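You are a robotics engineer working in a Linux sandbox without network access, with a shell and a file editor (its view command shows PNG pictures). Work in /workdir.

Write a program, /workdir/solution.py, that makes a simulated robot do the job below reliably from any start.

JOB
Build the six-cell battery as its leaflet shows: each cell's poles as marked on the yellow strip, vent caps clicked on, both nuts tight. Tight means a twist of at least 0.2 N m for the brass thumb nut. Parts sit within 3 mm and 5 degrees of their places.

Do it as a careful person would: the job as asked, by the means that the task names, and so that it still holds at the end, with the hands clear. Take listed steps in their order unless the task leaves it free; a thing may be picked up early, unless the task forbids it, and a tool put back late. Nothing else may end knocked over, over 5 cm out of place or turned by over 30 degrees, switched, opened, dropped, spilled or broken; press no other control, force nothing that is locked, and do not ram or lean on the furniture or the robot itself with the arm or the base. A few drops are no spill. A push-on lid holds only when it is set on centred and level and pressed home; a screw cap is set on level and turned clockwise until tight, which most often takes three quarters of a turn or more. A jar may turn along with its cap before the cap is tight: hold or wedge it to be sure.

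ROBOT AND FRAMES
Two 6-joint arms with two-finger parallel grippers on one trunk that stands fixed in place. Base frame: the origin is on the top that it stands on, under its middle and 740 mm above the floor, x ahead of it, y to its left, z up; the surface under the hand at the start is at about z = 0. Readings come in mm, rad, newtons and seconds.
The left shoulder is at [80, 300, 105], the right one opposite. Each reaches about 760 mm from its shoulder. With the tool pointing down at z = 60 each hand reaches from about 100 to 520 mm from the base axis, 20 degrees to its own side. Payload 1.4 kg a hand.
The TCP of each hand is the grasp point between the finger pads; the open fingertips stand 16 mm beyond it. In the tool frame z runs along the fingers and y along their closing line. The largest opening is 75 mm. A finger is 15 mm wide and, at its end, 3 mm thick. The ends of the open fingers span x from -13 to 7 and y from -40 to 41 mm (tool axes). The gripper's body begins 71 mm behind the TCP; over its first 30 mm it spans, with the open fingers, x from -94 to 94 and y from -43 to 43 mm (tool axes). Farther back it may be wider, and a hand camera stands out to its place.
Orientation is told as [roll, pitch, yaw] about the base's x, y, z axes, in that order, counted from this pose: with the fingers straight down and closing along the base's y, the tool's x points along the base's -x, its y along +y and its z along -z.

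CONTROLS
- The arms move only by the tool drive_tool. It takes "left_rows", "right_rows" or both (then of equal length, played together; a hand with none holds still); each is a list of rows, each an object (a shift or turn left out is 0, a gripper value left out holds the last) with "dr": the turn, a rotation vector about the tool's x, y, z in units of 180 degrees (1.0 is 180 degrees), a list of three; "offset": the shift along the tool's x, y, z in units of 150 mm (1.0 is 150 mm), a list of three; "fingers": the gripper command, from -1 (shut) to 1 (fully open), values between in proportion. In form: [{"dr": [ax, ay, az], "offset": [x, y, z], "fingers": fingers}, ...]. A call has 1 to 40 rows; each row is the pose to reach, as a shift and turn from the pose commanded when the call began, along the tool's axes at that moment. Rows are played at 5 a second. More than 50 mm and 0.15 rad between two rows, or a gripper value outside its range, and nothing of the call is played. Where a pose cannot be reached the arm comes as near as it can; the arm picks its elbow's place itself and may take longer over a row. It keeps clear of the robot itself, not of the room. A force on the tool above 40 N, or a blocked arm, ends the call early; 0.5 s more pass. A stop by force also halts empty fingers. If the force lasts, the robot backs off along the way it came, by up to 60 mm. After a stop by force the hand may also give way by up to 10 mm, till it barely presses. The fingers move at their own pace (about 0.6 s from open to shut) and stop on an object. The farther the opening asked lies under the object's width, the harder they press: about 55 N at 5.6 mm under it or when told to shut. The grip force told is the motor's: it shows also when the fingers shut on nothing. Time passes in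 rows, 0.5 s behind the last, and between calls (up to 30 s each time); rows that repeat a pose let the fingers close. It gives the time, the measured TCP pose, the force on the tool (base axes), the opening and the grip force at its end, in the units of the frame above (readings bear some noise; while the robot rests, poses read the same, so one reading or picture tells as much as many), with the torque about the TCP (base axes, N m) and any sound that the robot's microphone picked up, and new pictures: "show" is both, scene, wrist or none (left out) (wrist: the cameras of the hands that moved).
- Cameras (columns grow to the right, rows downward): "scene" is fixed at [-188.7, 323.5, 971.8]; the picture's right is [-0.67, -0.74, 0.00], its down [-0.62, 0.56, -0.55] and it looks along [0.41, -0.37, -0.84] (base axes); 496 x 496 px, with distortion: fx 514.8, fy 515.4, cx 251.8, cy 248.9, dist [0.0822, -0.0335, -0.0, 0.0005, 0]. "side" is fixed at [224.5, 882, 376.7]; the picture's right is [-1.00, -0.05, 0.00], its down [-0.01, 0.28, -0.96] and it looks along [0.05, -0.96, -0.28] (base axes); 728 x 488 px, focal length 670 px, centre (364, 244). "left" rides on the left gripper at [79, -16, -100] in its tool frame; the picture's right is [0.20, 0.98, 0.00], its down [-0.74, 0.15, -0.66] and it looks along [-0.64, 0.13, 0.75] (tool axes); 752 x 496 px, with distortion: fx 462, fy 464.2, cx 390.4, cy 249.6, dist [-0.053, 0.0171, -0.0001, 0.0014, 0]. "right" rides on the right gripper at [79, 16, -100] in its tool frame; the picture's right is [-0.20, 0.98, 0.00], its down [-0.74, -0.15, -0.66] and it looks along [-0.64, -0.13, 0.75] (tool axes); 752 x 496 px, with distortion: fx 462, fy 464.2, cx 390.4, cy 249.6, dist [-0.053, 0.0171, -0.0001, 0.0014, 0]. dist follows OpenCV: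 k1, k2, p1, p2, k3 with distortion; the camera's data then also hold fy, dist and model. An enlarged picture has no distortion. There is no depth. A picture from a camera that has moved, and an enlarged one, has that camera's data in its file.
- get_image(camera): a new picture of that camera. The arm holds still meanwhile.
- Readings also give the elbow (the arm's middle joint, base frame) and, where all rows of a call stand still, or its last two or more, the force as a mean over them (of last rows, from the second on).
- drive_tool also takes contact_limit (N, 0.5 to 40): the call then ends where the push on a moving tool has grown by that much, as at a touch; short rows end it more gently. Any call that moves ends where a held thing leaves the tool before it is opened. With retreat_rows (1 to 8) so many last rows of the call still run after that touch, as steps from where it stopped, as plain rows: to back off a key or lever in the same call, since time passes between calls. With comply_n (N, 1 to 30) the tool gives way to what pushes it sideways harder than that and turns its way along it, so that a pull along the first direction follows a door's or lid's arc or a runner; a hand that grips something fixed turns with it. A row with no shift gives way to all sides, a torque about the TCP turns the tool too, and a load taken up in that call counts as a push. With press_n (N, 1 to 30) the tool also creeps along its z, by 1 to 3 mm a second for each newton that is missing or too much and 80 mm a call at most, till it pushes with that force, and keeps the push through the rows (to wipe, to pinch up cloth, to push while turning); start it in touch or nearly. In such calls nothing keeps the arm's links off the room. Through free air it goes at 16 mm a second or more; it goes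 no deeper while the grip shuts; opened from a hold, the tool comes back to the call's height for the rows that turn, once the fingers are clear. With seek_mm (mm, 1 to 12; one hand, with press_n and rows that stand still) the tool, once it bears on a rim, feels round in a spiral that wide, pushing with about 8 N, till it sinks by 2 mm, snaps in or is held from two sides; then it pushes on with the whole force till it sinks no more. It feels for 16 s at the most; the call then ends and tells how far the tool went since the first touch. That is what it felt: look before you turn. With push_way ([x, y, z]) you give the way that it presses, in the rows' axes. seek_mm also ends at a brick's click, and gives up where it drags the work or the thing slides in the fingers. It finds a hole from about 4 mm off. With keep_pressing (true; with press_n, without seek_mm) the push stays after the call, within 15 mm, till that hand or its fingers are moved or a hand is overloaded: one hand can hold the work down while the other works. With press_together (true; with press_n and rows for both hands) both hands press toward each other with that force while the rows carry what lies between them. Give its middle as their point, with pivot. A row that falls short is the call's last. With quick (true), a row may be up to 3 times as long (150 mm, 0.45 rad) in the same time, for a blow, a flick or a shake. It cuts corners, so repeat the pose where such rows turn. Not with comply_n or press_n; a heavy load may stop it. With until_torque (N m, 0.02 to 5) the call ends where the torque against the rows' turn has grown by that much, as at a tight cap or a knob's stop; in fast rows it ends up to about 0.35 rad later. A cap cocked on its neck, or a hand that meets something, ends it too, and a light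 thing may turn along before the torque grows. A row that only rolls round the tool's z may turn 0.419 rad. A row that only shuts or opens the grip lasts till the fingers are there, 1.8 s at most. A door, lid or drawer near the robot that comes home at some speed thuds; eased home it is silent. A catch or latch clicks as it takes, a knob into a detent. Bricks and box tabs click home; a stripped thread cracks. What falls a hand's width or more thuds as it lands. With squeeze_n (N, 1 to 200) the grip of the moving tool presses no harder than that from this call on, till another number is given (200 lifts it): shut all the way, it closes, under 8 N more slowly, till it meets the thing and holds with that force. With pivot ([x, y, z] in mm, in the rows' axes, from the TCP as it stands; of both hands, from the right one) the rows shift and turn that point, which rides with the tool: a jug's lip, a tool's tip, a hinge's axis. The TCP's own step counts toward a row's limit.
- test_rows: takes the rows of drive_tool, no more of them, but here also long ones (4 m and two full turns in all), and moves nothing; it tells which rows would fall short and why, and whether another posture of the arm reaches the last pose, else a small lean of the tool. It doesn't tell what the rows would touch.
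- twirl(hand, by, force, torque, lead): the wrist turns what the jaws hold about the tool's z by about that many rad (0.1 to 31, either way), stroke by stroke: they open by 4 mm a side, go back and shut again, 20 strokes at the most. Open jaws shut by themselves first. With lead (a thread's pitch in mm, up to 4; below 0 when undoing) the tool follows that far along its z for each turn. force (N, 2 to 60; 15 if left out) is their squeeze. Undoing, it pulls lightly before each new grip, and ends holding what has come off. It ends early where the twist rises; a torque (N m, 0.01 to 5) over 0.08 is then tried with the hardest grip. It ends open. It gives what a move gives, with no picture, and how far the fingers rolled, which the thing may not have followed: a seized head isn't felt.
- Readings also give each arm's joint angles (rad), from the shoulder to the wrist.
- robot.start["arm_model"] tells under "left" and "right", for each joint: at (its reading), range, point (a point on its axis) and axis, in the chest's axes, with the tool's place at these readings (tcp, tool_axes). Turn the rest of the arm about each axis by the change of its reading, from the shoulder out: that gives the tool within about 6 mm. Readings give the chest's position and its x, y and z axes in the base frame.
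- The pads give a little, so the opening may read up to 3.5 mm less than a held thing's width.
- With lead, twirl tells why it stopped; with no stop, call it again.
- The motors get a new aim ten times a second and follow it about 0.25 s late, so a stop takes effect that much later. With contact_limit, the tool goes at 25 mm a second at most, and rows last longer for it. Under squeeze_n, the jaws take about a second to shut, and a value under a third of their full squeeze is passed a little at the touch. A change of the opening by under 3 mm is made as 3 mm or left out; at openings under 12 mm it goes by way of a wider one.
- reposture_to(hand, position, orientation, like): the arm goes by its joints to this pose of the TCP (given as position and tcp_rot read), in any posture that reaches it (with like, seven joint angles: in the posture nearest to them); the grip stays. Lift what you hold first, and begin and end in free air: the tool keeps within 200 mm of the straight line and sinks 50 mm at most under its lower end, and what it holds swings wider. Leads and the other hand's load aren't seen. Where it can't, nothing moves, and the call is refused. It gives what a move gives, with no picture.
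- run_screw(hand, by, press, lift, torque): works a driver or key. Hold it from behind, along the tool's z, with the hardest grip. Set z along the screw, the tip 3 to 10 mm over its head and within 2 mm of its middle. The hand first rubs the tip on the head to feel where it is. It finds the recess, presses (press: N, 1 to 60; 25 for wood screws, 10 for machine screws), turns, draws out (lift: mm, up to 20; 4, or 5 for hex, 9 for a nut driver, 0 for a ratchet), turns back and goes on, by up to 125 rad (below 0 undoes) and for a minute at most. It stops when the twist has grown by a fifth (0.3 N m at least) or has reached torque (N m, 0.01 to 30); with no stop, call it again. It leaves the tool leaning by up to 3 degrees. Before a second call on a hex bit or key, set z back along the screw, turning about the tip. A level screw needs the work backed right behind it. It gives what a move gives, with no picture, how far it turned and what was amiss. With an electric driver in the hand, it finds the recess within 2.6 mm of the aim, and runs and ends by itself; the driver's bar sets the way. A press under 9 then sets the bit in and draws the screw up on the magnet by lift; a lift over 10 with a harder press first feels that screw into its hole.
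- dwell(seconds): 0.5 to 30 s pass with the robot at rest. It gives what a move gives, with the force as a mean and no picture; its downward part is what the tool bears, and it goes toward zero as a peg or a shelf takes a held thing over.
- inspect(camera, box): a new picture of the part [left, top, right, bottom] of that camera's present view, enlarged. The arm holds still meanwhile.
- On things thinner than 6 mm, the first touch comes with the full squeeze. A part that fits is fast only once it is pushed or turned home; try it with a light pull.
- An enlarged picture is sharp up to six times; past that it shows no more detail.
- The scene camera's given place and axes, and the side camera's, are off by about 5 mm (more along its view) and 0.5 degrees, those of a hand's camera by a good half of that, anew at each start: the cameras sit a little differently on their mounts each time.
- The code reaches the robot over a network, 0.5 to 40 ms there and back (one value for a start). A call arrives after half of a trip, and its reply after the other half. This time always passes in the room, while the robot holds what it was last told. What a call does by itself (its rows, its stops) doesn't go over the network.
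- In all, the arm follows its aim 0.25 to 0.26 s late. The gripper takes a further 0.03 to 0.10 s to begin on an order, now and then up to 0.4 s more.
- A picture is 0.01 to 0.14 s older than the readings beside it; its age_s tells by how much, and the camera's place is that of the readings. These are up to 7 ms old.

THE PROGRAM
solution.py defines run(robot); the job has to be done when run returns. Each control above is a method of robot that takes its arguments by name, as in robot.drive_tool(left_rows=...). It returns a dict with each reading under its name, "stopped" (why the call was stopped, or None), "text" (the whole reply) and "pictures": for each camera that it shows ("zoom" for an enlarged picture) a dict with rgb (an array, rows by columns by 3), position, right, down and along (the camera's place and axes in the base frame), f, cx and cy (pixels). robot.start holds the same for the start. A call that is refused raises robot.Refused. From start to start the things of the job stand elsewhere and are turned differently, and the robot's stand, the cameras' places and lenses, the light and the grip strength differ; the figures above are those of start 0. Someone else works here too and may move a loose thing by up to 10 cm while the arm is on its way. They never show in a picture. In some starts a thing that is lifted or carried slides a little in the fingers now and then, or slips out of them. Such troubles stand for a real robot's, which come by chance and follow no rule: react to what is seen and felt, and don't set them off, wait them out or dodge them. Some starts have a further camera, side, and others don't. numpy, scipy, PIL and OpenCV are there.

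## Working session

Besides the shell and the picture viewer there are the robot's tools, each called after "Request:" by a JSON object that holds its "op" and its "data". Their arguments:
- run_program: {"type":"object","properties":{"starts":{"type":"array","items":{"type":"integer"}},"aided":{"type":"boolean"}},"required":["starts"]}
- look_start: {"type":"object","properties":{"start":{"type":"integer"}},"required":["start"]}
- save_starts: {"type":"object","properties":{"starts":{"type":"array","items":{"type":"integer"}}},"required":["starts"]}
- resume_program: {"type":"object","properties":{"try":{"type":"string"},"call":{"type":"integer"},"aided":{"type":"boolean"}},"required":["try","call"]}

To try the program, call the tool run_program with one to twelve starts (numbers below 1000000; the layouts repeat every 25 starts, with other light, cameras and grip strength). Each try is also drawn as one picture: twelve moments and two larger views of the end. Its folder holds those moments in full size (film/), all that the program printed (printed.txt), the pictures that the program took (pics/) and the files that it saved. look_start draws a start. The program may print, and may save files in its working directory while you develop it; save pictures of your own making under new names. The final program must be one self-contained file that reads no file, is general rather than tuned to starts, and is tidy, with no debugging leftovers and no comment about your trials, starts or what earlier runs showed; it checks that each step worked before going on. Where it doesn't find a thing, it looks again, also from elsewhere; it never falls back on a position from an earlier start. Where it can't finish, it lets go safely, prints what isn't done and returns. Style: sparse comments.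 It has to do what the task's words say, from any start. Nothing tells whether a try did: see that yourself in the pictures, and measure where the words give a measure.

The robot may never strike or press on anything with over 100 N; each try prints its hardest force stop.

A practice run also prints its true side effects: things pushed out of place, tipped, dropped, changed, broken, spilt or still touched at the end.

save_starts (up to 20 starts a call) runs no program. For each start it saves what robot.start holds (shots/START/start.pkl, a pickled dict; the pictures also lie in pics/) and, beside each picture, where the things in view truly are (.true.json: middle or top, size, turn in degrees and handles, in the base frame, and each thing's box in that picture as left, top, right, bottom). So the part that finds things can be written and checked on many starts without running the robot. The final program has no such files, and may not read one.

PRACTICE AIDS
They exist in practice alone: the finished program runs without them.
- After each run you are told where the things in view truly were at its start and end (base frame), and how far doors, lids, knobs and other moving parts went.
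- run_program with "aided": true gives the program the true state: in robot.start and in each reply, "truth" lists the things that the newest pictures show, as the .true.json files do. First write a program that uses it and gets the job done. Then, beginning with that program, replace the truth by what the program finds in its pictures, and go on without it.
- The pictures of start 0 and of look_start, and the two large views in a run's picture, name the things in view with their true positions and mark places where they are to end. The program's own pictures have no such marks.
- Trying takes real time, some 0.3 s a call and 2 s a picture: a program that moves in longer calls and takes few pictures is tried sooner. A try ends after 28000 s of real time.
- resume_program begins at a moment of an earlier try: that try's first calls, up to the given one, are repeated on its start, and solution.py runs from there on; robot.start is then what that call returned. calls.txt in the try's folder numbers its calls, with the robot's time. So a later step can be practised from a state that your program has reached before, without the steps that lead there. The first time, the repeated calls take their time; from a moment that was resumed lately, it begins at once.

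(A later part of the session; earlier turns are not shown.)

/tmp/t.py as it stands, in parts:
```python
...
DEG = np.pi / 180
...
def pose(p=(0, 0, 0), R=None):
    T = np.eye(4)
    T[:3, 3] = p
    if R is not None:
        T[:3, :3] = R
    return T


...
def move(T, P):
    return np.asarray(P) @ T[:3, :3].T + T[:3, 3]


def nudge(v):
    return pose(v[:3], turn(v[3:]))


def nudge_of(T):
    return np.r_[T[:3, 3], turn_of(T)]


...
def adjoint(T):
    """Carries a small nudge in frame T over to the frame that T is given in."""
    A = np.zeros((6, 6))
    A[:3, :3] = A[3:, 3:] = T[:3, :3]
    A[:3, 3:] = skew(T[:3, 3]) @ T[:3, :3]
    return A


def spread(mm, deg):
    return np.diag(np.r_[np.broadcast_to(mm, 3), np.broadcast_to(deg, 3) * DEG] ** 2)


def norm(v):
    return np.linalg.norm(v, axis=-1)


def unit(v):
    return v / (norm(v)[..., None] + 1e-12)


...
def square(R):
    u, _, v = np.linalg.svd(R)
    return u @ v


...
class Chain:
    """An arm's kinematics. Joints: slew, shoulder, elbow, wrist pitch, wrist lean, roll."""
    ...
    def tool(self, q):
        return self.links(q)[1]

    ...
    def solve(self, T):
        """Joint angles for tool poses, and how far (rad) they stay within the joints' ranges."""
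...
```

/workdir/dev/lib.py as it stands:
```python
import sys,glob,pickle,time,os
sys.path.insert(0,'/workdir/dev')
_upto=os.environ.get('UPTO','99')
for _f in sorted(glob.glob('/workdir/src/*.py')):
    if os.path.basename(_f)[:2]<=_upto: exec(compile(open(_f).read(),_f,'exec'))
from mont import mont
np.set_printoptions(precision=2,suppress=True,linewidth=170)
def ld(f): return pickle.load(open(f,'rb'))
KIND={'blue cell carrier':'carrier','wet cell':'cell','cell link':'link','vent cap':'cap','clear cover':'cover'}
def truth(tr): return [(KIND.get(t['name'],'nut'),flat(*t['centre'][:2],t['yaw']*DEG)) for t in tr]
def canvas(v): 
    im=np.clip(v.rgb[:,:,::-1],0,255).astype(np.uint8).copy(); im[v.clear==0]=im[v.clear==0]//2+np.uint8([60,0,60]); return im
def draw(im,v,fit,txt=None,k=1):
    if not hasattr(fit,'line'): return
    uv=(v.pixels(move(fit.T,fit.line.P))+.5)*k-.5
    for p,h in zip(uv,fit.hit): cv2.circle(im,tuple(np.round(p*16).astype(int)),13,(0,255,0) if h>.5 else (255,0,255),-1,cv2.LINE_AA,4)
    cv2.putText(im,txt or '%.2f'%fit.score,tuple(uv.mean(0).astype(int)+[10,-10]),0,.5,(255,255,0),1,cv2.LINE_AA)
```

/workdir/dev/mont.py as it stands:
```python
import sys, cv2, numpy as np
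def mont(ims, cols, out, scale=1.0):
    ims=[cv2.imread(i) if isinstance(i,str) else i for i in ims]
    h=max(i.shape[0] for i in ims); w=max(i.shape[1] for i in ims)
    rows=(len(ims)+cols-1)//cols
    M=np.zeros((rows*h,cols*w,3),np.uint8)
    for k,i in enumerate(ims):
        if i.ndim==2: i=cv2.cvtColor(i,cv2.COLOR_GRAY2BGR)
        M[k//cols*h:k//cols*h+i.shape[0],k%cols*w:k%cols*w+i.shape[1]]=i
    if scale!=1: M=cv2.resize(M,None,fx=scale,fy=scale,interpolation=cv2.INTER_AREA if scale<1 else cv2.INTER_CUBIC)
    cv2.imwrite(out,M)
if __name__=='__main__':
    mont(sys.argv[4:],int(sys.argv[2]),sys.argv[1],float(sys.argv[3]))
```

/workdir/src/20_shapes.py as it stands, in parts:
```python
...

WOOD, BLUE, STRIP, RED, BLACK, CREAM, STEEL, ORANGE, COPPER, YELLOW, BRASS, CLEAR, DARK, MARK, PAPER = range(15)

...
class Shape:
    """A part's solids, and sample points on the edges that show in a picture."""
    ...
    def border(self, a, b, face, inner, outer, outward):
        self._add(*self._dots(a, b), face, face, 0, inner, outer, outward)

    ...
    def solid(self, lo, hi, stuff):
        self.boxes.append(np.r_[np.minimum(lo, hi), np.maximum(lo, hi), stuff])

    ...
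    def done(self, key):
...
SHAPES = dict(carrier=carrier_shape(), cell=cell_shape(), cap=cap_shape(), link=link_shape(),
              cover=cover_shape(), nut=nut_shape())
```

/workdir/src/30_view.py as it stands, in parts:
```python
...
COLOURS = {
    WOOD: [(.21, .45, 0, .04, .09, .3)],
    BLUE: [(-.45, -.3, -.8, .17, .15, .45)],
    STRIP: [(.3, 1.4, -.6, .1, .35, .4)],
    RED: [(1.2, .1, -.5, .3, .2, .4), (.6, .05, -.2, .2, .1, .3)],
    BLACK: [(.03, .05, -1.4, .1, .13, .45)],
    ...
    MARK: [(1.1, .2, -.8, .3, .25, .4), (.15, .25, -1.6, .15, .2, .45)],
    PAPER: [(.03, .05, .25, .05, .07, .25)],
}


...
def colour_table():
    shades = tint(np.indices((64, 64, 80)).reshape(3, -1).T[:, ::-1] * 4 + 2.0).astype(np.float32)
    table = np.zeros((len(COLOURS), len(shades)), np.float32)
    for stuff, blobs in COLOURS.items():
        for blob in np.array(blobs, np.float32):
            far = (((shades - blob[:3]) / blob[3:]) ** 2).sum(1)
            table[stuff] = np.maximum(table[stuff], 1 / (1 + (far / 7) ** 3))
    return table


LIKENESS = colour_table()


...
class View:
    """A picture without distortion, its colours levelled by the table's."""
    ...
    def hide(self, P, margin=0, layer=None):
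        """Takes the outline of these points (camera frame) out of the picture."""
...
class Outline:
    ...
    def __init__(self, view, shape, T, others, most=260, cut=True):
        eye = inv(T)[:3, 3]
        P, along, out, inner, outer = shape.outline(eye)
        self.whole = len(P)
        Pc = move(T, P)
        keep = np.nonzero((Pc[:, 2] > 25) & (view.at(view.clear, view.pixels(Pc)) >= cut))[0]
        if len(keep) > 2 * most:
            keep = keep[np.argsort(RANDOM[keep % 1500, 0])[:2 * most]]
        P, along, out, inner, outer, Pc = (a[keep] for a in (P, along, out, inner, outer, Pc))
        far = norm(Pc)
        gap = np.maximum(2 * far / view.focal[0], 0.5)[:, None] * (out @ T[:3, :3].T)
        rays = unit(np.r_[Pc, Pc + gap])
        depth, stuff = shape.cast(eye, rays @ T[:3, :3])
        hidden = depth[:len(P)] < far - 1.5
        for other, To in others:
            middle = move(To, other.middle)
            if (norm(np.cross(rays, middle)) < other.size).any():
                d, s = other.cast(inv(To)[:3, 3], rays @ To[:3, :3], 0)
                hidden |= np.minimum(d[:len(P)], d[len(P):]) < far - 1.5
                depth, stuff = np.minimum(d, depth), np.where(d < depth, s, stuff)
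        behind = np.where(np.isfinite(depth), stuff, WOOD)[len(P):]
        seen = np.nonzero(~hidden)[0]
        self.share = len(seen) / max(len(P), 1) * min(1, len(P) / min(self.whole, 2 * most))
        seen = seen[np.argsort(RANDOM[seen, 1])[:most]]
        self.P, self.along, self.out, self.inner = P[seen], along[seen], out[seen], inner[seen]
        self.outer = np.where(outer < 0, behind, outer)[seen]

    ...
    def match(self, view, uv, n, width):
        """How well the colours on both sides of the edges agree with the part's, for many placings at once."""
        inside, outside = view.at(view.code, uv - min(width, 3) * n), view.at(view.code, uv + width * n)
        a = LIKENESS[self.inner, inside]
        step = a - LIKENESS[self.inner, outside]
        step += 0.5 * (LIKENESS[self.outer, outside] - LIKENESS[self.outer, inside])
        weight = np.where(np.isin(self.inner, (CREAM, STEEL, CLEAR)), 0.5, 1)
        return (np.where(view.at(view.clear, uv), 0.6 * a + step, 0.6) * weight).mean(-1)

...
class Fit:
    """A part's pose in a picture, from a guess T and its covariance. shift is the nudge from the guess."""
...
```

View /workdir/dev/m1.png

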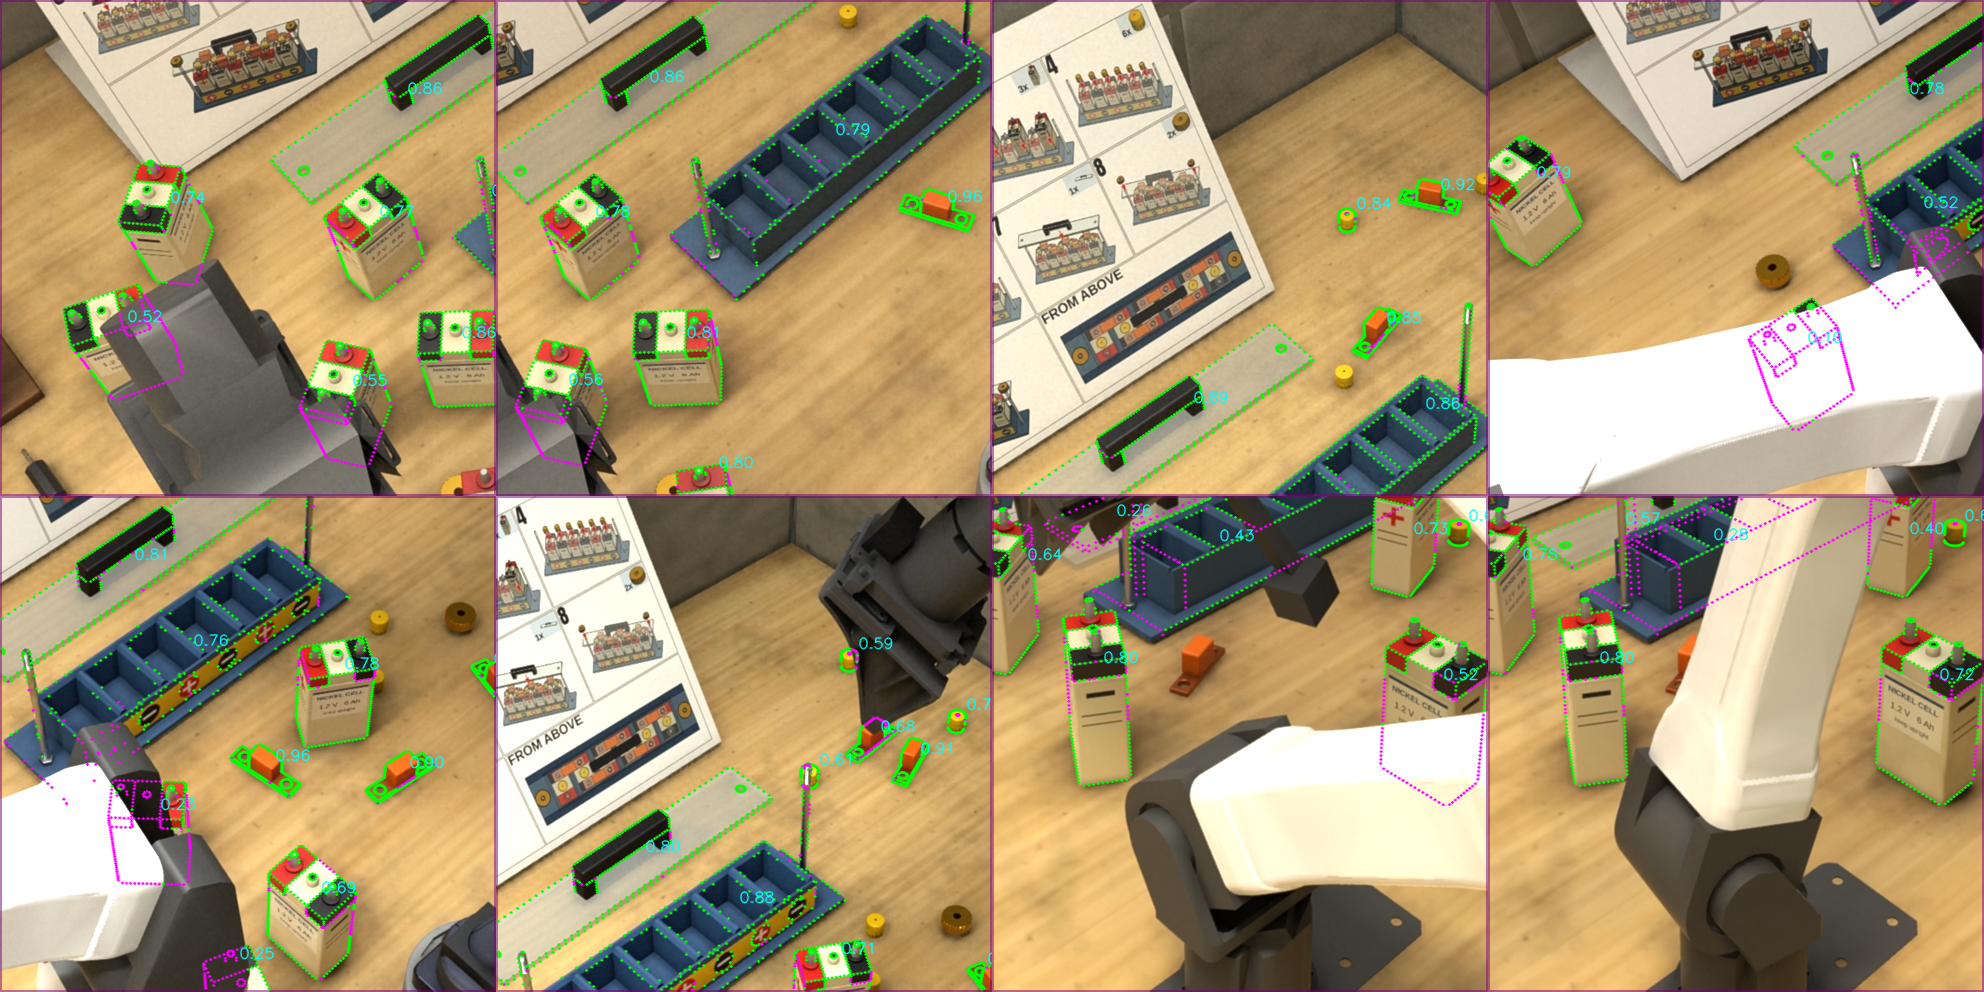

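```bash
cd /workdir; cat > src/40_belief.py <<'E'


# ---------------------------------------------------------------- what is believed, and how firmly

class Guess:
    """A pose, and how a nudge of it follows from the belief's unknowns."""

    def __init__(self, T, A):
        self.T, self.A = T, A

    def __matmul__(self, other):
        if isinstance(other, Guess):
            return Guess(self.T @ other.T, adjoint(inv(other.T)) @ self.A + other.A)
        return Guess(self.T @ other, adjoint(inv(other)) @ self.A)

    def inv(self):
        return Guess(inv(self.T), -adjoint(self.T) @ self.A)


class Belief:
    """A Kalman filter over the cameras' places, the arms' errors and the parts' poses."""
    SIZE = 300

    def __init__(self):
        self.P, self.unknowns, self.free = np.zeros((self.SIZE, self.SIZE)), [], list(range(self.SIZE))

    def cov(self, guess):
        return guess.A @ self.P @ guess.A.T

    def learn(self, guess, shift, info, blur):
        """Takes in a fit that was made under the guess's covariance plus blur."""
        gain = self.P @ guess.A.T
        S = guess.A @ gain + blur
        step = gain @ np.linalg.solve(S, shift)
        self.P -= gain @ np.linalg.solve(np.eye(len(S)) + info @ S, info) @ gain.T
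        self.P = (self.P + self.P.T) / 2
        for unknown in self.unknowns:
            unknown.shift(step[unknown.at])

    def measure(self, guess, miss, noise):
        """Takes in a direct reading of what the guess's rows stand for."""
        S, info = self.cov(guess) + 1e-6 * np.eye(len(miss)), np.diag(np.asarray(noise, float) ** -2)
        self.learn(guess, S @ np.linalg.solve(S + np.linalg.inv(info), miss), info, 1e-6 * np.eye(len(miss)))


class Numbers:
    def __init__(self, belief, cov):
        self.belief, self.value = belief, np.zeros(len(cov))
        self.at, belief.free = belief.free[:len(cov)], belief.free[len(cov):]
        self.A = np.eye(belief.SIZE)[self.at]
        belief.unknowns.append(self)
        self.loosen(cov)

    def shift(self, step):
        self.value = self.value + step

    def loosen(self, cov):
        self.belief.P[np.ix_(self.at, self.at)] += cov

    def fade(self, keep):
        self.belief.P[self.at] *= keep
        self.belief.P[:, self.at] *= keep
        self.value = self.value * keep

    def drop(self):
        self.fade(0)
        self.belief.unknowns.remove(self)
        self.belief.free = self.belief.free + self.at


class Frame(Numbers):
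    def __init__(self, belief, T, cov):
        super().__init__(belief, cov)
        self.T = T

    def shift(self, step):
        self.T = self.T @ nudge(step)

    def guess(self):
        return Guess(self.T, self.A)

    def become(self, guess):
        P = self.belief.P
        P[self.at] = guess.A @ P
        P[:, self.at] = P @ guess.A.T
        self.T = pose(guess.T[:3, 3], square(guess.T[:3, :3]))

    def restart(self, T, cov):
        self.fade(0)
        self.loosen(cov)
        self.T = T
E
cat >> src/20_shapes.py <<'E'

# One finger, y counted from its inner face: the outline that its camera sees, and two convex pieces that hold it.
FINGER_LINE = np.array([(6.2, 22.5, -47.6), (6.1, 7.7, -11.5), (5.9, 2.6, 16), (5.9, 0.1, 16), (-4.9, 0.1, 16),
                        (-17.3, 0.15, 2.5), (-51.9, 2.4, -36.1)])
FINGER_PIECES = [np.array([(6, 0, 16), (6, 2.7, 16), (-5, 0, 16), (-5, 2.7, 16), (6, 0, -12), (6, 7.8, -12), (-30, 0, -12),
                           (-30, 3, -12)]),
                 np.array([(6, 0, -11), (6, 7.7, -11), (-30, 0, -11), (6, 23, -48), (6, 0, -48), (-62, 1, -48), (6, 25, -80),
                           (6, 0, -80), (-80, 1, -70), (-60, 20, -70)])]


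def finger_shape(opening):
    s = Shape(1.5)
    s.solid((0, 0, -200), (1, 1, -199), BLACK)
    for side in (-1, 1):
        line = (FINGER_LINE + (0, opening / 2, 0)) * (1, side, 1)
        for a, b, out in zip(line, line[1:], (Y * side, Y * side, Z, -X, -X, -X)):
            s.border(a, b, unit(X - Z), BLACK, -2, out)
    return s.done((0, 0, 0))


def camera_mount(side):
    R = np.array([[0.2029, -0.7386, -0.6429], [0.9792, 0.153, 0.1332], [0, -0.6565, 0.7543]])
    return pose((78.65, -16.35 * side, -99.7), square(np.diag([1, side, 1]) @ R @ np.diag([side, 1, 1])))
E
cat > dev/t3.py <<'E'
from lib import *
ims=[]; old=ld('mounts.pkl')
for st in range(12):
  for h,side in(('left',1),('right',-1)):
    M=camera_mount(side); B=Belief(); m=Frame(B,M,spread(2.6,.25)); out=[]
    s=ld(f'/workdir/shots/{st}/start.pkl'); d=ld(f'/workdir/runs/008_start{st}/fin_{h}.pkl')
    for shot,w in((s['pictures'][h],s[h+'_grip_width']),(d,d['read'][h+'_grip_width'])):
        m.restart(M,spread(2.6,.25))
        v=View(shot,None); v.clear[412:]=0; g=m.guess().inv(); bl=spread(.1,.05); f=Fit(v,finger_shape(w),g.T,B.cov(g)+bl); B.learn(g,f.shift,f.info,bl); out+=[f.score,*(m.T-M)[:3,3]]
        if st in(1,5,11): im=canvas(v); draw(im,v,f); ims.append(im)
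    print(st,h,np.array(out),(old[st,h]-M)[:3,3])
mont(ims,4,'m1.png',.6)
E
cd dev; python3 t3.py
```

```text
0 left [ 0.52  1.88 -1.11 -3.67  0.61  2.17 -0.93 -3.9 ] [ 2.27 -0.58 -3.22]
0 right [ 0.55 -0.07  0.28  0.38  0.76 -0.13  0.25  0.11] [0.39 0.01 0.63]
1 left [ 0.43 -1.53  0.32 -2.13  0.26  2.61  0.58  5.32] [-1.4   0.43 -1.93]
1 right [ 0.35  6.22  0.67 -4.21  0.51  6.43  0.72 -4.42] [ 6.18  0.75 -4.12]
2 left [ 0.31  2.59  2.32 -1.5   0.53 -0.3   1.19  2.3 ] [-0.65  1.32  2.94]
2 right [ 0.32  1.59  0.32  2.89  0.66 -0.15  0.38 -0.02] [-0.28  0.3   0.37]
3 left [ 0.49 -1.23 -0.57  1.78  0.54 -0.66 -0.63  1.24] [-1.3  -0.36  1.69]
3 right [ 0.61 -0.98  1.69 -1.68  0.7  -0.8   1.78 -2.05] [-0.91  1.56 -1.53]
4 left [ 0.16 -1.68 -0.23 -3.07  0.18  6.3  -5.39  1.42] [-5.73 -1.23  1.97]
4 right [ 0.6   2.81  1.64 -1.94  0.61  2.95  1.61 -2.11] [ 2.82  1.65 -1.84]
5 left [ 0.44 -1.72 -0.31  2.4   0.58 -1.26 -0.44  1.6 ] [-1.69 -0.42  2.54]
5 right [ 0.51 -0.38 -0.5  -3.68  0.44  4.52 -0.65  3.1 ] [-0.39 -0.37 -3.57]
6 left [ 0.41 -1.93 -0.71 -1.25  0.47 -1.35 -0.68 -1.96] [-1.67 -0.21 -1.23]
6 right [ 0.19 -0.44  1.64  4.57  0.57 -1.05  1.47  2.17] [-1.49  1.34  3.23]
7 left [ 0.58 -0.02 -0.19  1.04  0.61  0.16 -0.22  0.59] [ 0.   -0.33  1.22]
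7 right [0.55 2.5  0.57 1.56 0.74 2.85 0.82 0.73] [2.46 0.69 1.64]
8 left [ 0.52  1.29 -2.96 -1.3   0.5   1.45 -2.89 -1.53] [ 1.38 -2.76 -1.21]
8 right [ 0.51  1.27  2.14 -6.7   0.47  4.19  1.99 -1.5 ] [ 1.6   1.82 -6.51]
9 left [ 0.29 -2.73  2.64  1.43  0.26  1.47  1.89  9.25] [-4.2   1.66  3.41]
9 right [ 0.39  1.85 -1.24  1.95  0.64  2.17 -1.17  1.41] [ 1.79 -0.95  2.03]
10 left [ 0.43  0.88 -0.01 -1.37  0.61  0.99  0.01 -1.75] [ 1.18  0.31 -1.09]
10 right [ 0.61  0.7   1.24 -1.42  0.72  0.95  1.22 -1.74] [ 0.83  1.17 -1.46]
11 left [ 0.33 -1.55  1.44 -0.47  0.37  2.59  1.39  5.04] [ 0.31  1.78 -5.96]
11 right [ 0.62  3.68 -2.01  1.17  0.64  4.15 -2.04  0.05] [ 3.69 -2.11  1.19]
```

View /workdir/dev/m1.png

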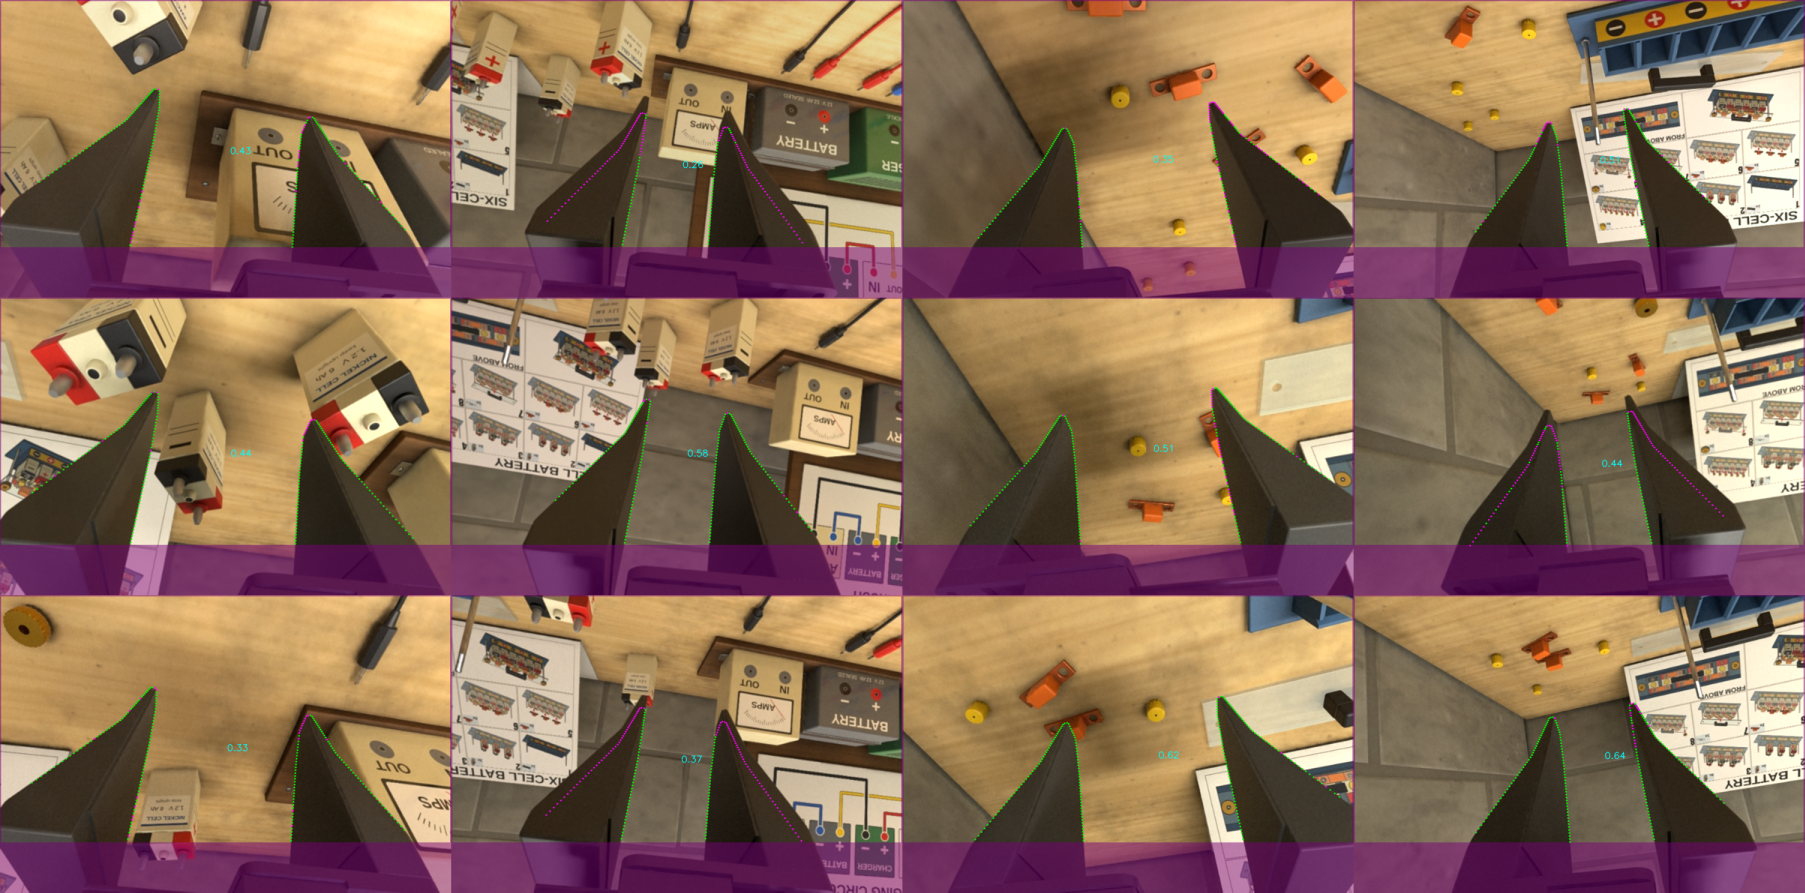

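```bash
cd /workdir; python3 - <<'E'
import re
p='src/30_view.py'; s=open(p).read()
s=s.replace("""    PAPER: [(.03, .05, .25, .05, .07, .25)],
""","""    PAPER: [(.03, .05, .25, .05, .07, .25)],
    FINGER: [(.13, .25, -1.2, .07, .13, .25)],
""")
s=s.replace("""    return table


LIKENESS = colour_table()
""","""    return table, shades[:, 2].copy()


LIKENESS, BRIGHTNESS = colour_table()
SHADE = np.array([blobs[0][2] for blobs in COLOURS.values()], np.float32)
""")
s=s.replace("""        weight = np.where(np.isin""","""        drop = np.clip(SHADE[self.inner] - SHADE[np.maximum(self.outer, 0)], -1, 1) * (self.outer > -2)
        step += drop * np.clip(1.5 * (BRIGHTNESS[inside] - BRIGHTNESS[outside]), -0.7, 0.7)
        weight = np.where(np.isin""")
s=s.replace("""        step += 0.5 * (LIKENESS[self.outer, outside] - LIKENESS[self.outer, inside])
        drop = np.clip(SHADE[self.inner] - SHADE[np.maximum(self.outer, 0)], -1, 1) * (self.outer > -2)
""","""        step += 0.5 * (LIKENESS[self.outer, outside] - LIKENESS[self.outer, inside])
        drop = np.clip(SHADE[self.inner] - SHADE[self.outer], -1, 1)
""")
s=s.replace("self.outer = np.where(outer < 0, behind, outer)[seen]","self.outer = np.where(outer < 0, behind, outer)[seen]")
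open(p,'w').write(s)
p='src/20_shapes.py'; s=open(p).read()
s=s.replace("MARK, PAPER = range(15)","MARK, PAPER, FINGER = range(16)").replace("unit(X - Z), BLACK, -2, out","unit(X - Z), FINGER, WOOD, out")
open(p,'w').write(s)
E
cd dev; python3 t3.py | awk '{print}' | cut -c1-100
cat > t4.py <<'E'
from lib import *
old=ld('mounts.pkl'); R={}; ims=[]
def hand_mask(v,M,w):
    v.clear[415:]=0
    for side in(-1,1):
        for P in FINGER_PIECES: v.hide(move(inv(M),(P+(0,w/2,0))*(1,side,1)),3)
for st in(0,10):
    d=f'/workdir/runs/007_start{st}/'; tr=truth(ld(d+'truth.pkl')); s0=ld(f'/workdir/shots/{st}/start.pkl')
    for rep in range(2):
      if rep==0:
        B=Belief(); F=[Frame(B,T,spread([.3,.3,.02],[.02,.02,.3])) for k,T in tr]; cam=Frame(B,np.eye(4),spread(1,1))
      for h in('left','right'):
        K=Chain(s0['arm_model'][h],s0['chest position']); M=old[st,h]; wood=None; R[st,h]=[]
        for fn in sorted(glob.glob(d+h+'[0-9]*.pkl')):
            p=ld(fn); v=View(p,wood); wood=v.wood; hand_mask(v,M,p['read'][h+'_grip_width']); cam.restart(K.tool(p['q']),spread(6,2.5)); im=canvas(v); sc=[]
            for i,(k,T) in enumerate(tr):
                g=(cam.guess()@M).inv()@F[i].guess(); bl=spread(.1,.1); I=inv(cam.T@M)
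                if norm(move(g.T,SHAPES[k].middle))>(520 if k!='carrier' else 900): continue
                f=Fit(v,SHAPES[k],g.T,B.cov(g)+bl,[(SHAPES[a],I@b) for j,(a,b) in enumerate(tr) if j!=i]); draw(im,v,f)
                if f.score>.45 and f.count>25: B.learn(g,f.shift,f.info,bl); sc.append(f.score)
                elif k=='carrier': break
            if rep:
                R[st,h].append((fn,p['q'],p['c'],cam.T.copy(),B.cov(cam.guess()),sc,[f.T for f in F]))
                if len(ims)<9 and len(R[st,h])%6==0: ims.append(im)
                if st==0 and h=='left': e=nudge_of(inv(K.tool(p['q']))@cam.T); print(fn[-11:-4],p['q'],e[:3],e[3:]/DEG,len(sc),'%.2f'%np.mean(sc or [0]))
pickle.dump(R,open('armerr.pkl','wb')); mont(ims,3,'m1.png',.8)
E
time python3 t4.py
```

```text
0 left [ 0.86  1.91 -1.09 -3.63  0.92  2.16 -0.89 -3.91] [ 2.27 -0.58 -3.22]
0 right [ 0.89  0.02  0.29  0.43  0.97 -0.12  0.24  0.08] [0.39 0.01 0.63]
1 left [ 0.82 -1.47  0.37 -2.12  0.81 -1.35  0.42 -2.2 ] [-1.4   0.43 -1.93]
1 right [ 0.76  6.23  0.7  -4.27  0.82  6.38  0.69 -4.46] [ 6.18  0.75 -4.12]
2 left [ 0.84 -0.73  1.36  2.9   0.89 -0.3   1.29  2.38] [-0.65  1.32  2.94]
2 right [ 0.73 -0.35  0.4   0.21  0.88 -0.16  0.38  0.02] [-0.28  0.3   0.37]
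3 left [ 0.85 -1.2  -0.54  1.79  0.89 -0.73 -0.56  1.2 ] [-1.3  -0.36  1.69]
3 right [ 0.9  -0.95  1.72 -1.65  0.9  -0.84  1.77 -1.89] [-0.91  1.56 -1.53]
4 left [ 0.76 -6.87 -1.71  5.62  0.73 -6.83 -1.92  5.47] [-5.73 -1.23  1.97]
4 right [ 0.9   2.82  1.66 -1.93  0.88  2.85  1.61 -2.03] [ 2.82  1.65 -1.84]
5 left [ 0.84 -1.72 -0.37  2.43  0.9  -1.29 -0.46  1.63] [-1.69 -0.42  2.54]
5 right [ 0.84 -0.33 -0.48 -3.64  0.88  0.37 -0.24 -4.82] [-0.39 -0.37 -3.57]
6 left [ 0.74 -1.91 -0.63 -1.3   0.84 -1.4  -0.68 -2.03] [-1.67 -0.21 -1.23]
6 right [ 0.71 -1.58  1.56  3.07  0.84 -1.03  1.4   2.42] [-1.49  1.34  3.23]
7 left [ 0.91  0.02 -0.18  1.08  0.88  0.16 -0.2   0.78] [ 0.   -0.33  1.22]
7 right [0.88 2.55 0.56 1.6  0.95 2.86 0.84 0.71] [2.46 0.69 1.64]
8 left [ 0.89  1.35 -2.92 -1.29  0.87  1.45 -2.84 -1.53] [ 1.38 -2.76 -1.21]
8 right [ 0.87  1.36  2.15 -6.7   0.95  1.32  2.15 -7.15] [ 1.6   1.82 -6.51]
9 left [ 0.73 -4.15  2.14  3.33  0.91 -3.96  2.06  3.37] [-4.2   1.66  3.41]
9 right [ 0.79  1.85 -1.18  1.95  0.87  2.13 -1.15  1.49] [ 1.79 -0.95  2.03]
10 left [ 0.86  0.95  0.02 -1.36  0.93  0.98  0.06 -1.69] [ 1.18  0.31 -1.09]
10 right [ 0.89  0.72  1.27 -1.39  0.9   0.87  1.21 -1.71] [ 0.83  1.17 -1.46]
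11 left [ 0.81 -1.62  1.48 -0.57  0.84 -0.92  1.35 -1.11] [ 0.31  1.78 -5.96]
11 right [ 0.92  3.75 -2.04  1.18  0.89  4.15 -2.14  0.29] [ 3.69 -2.11  1.19]
/left00 [-1.06  0.13  1.47  1.02  0.14 -1.51] [ 2.56 -4.37  0.08] [-3.76 -0.78  3.33] 3 0.75
left00b [-1.06  0.16  1.5   0.99  0.16 -1.53] [-0.63  0.92 -5.2 ] [-2.76  0.19  5.11] 2 0.77
/left01 [-0.04 -0.41  1.98  1.01 -0.39 -1.14] [-3.54  2.69 -3.51] [-1.62  0.78  6.34] 6 0.74
/left02 [-0.77  0.32  1.1   1.37  0.12 -1.  ] [-8.8   3.7  -4.37] [-1.92  0.66  5.71] 4 0.82
/left03 [-1.53 -0.24  1.93  0.93  0.5  -0.97] [-7.92  8.39 -4.84] [-1.8   0.84  5.14] 3 0.81
/left04 [-0.42 -0.29  1.71  1.45 -0.54 -0.94] [-4.03  2.42  1.51] [-2.08  0.99  6.62] 5 0.79
left04b [-0.42 -0.3   1.68  1.45 -0.54 -0.94] [-4.38  1.96  0.75] [-2.07  0.8   6.57] 5 0.79
/left05 [-0.8   0.17  1.41  1.19  0.15 -0.78] [-6.69  3.24 -3.93] [-2.05  0.29  5.49] 5 0.80
/left06 [-0.85  0.35  1.09  1.36  0.07 -0.51] [-6.29  1.66 -2.65] [-2.19 -0.04  5.58] 5 0.86
/left07 [-0.3  -0.09  1.65  1.31 -0.65 -0.07] [ 0.96 -0.4   2.62] [-1.89 -0.57  6.77] 3 0.75
/left08 [-1.32  0.3   1.26  1.15  0.37  0.28] [-5.24 -2.97 -2.27] [-1.05 -1.39  5.63] 4 0.80
left08b [-1.33  0.3   1.26  1.13  0.38  0.28] [-5.22 -4.25 -2.82] [-0.84 -1.32  5.7 ] 4 0.79
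/left09 [-1.19 -0.05  1.6   1.08  0.12  0.65] [-2.57 -4.4   0.04] [-0.51 -1.87  5.77] 2 0.82
/left10 [-1.09  0.34  1.03  1.45 -0.    1.38] [ 5.73 -2.82  0.4 ] [ 0.74 -1.74  5.94] 6 0.71
/left11 [-0.59  0.4   1.05  1.47 -0.42  1.84] [6.36 4.06 2.37] [ 1.55 -1.23  6.43] 6 0.64
/left12 [-1.11 -0.12  1.78  0.84  0.04  0.91] [-0.19 -2.72  1.04] [-0.13 -1.68  5.66] 4 0.75
left12b [-1.11 -0.12  1.81  0.81  0.04  0.9 ] [-0.08 -2.66  1.05] [-0.21 -1.61  5.73] 4 0.77
/left13 [-1.09  0.17  1.47  0.77 -0.18  0.68] [ 1.24 -1.91  3.18] [-0.55 -1.58  6.28] 4 0.80
/left14 [-0.73  0.04  1.5   1.15  0.01  0.06] [-2.88 -4.2  -2.12] [-1.42 -1.04  5.78] 4 0.82
/left15 [-1.1   0.17  1.42  1.14  0.24 -0.34] [-7.33  1.47 -2.76] [-1.81 -0.37  5.31] 5 0.88
/left16 [-1.11  0.18  1.22  1.46  0.04 -0.52] [-8.17  4.39 -1.74] [-2.09  0.02  5.55] 5 0.85
left16b [-1.12  0.15  1.23  1.45  0.04 -0.52] [-9.1   2.94 -2.42] [-1.92 -0.07  5.95] 5 0.84
/left17 [-0.29 -0.17  1.81  1.06 -0.42 -0.83] [-3.62  1.06 -2.03] [-2.02  0.7   6.13] 4 0.77
/left18 [-1.07 -0.38  1.96  0.81  0.15 -0.95] [-6.65  4.98 -2.12] [-1.75  0.51  5.4 ] 4 0.80
/left19 [-0.95  0.22  1.18  1.36 -0.1  -0.97] [-8.01  4.86 -1.22] [-2.05  0.77  5.9 ] 6 0.79
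/left20 [-0.66 -0.08  1.56  1.25 -0.03 -1.07] [-6.61  3.73 -3.54] [-1.91 -0.05  5.53] 4 0.71
left20b [-0.64 -0.11  1.57  1.25 -0.   -1.06] [-5.91  4.58 -4.41] [-2.15  0.92  5.48] 4 0.75
/left21 [-0.87 -0.03  1.56  1.25 -0.   -1.2 ] [-6.93  6.96 -3.69] [-1.7   1.31  5.64] 5 0.74
real	0m59.721s
user	1m56.217s
sys	0m0.582s
```

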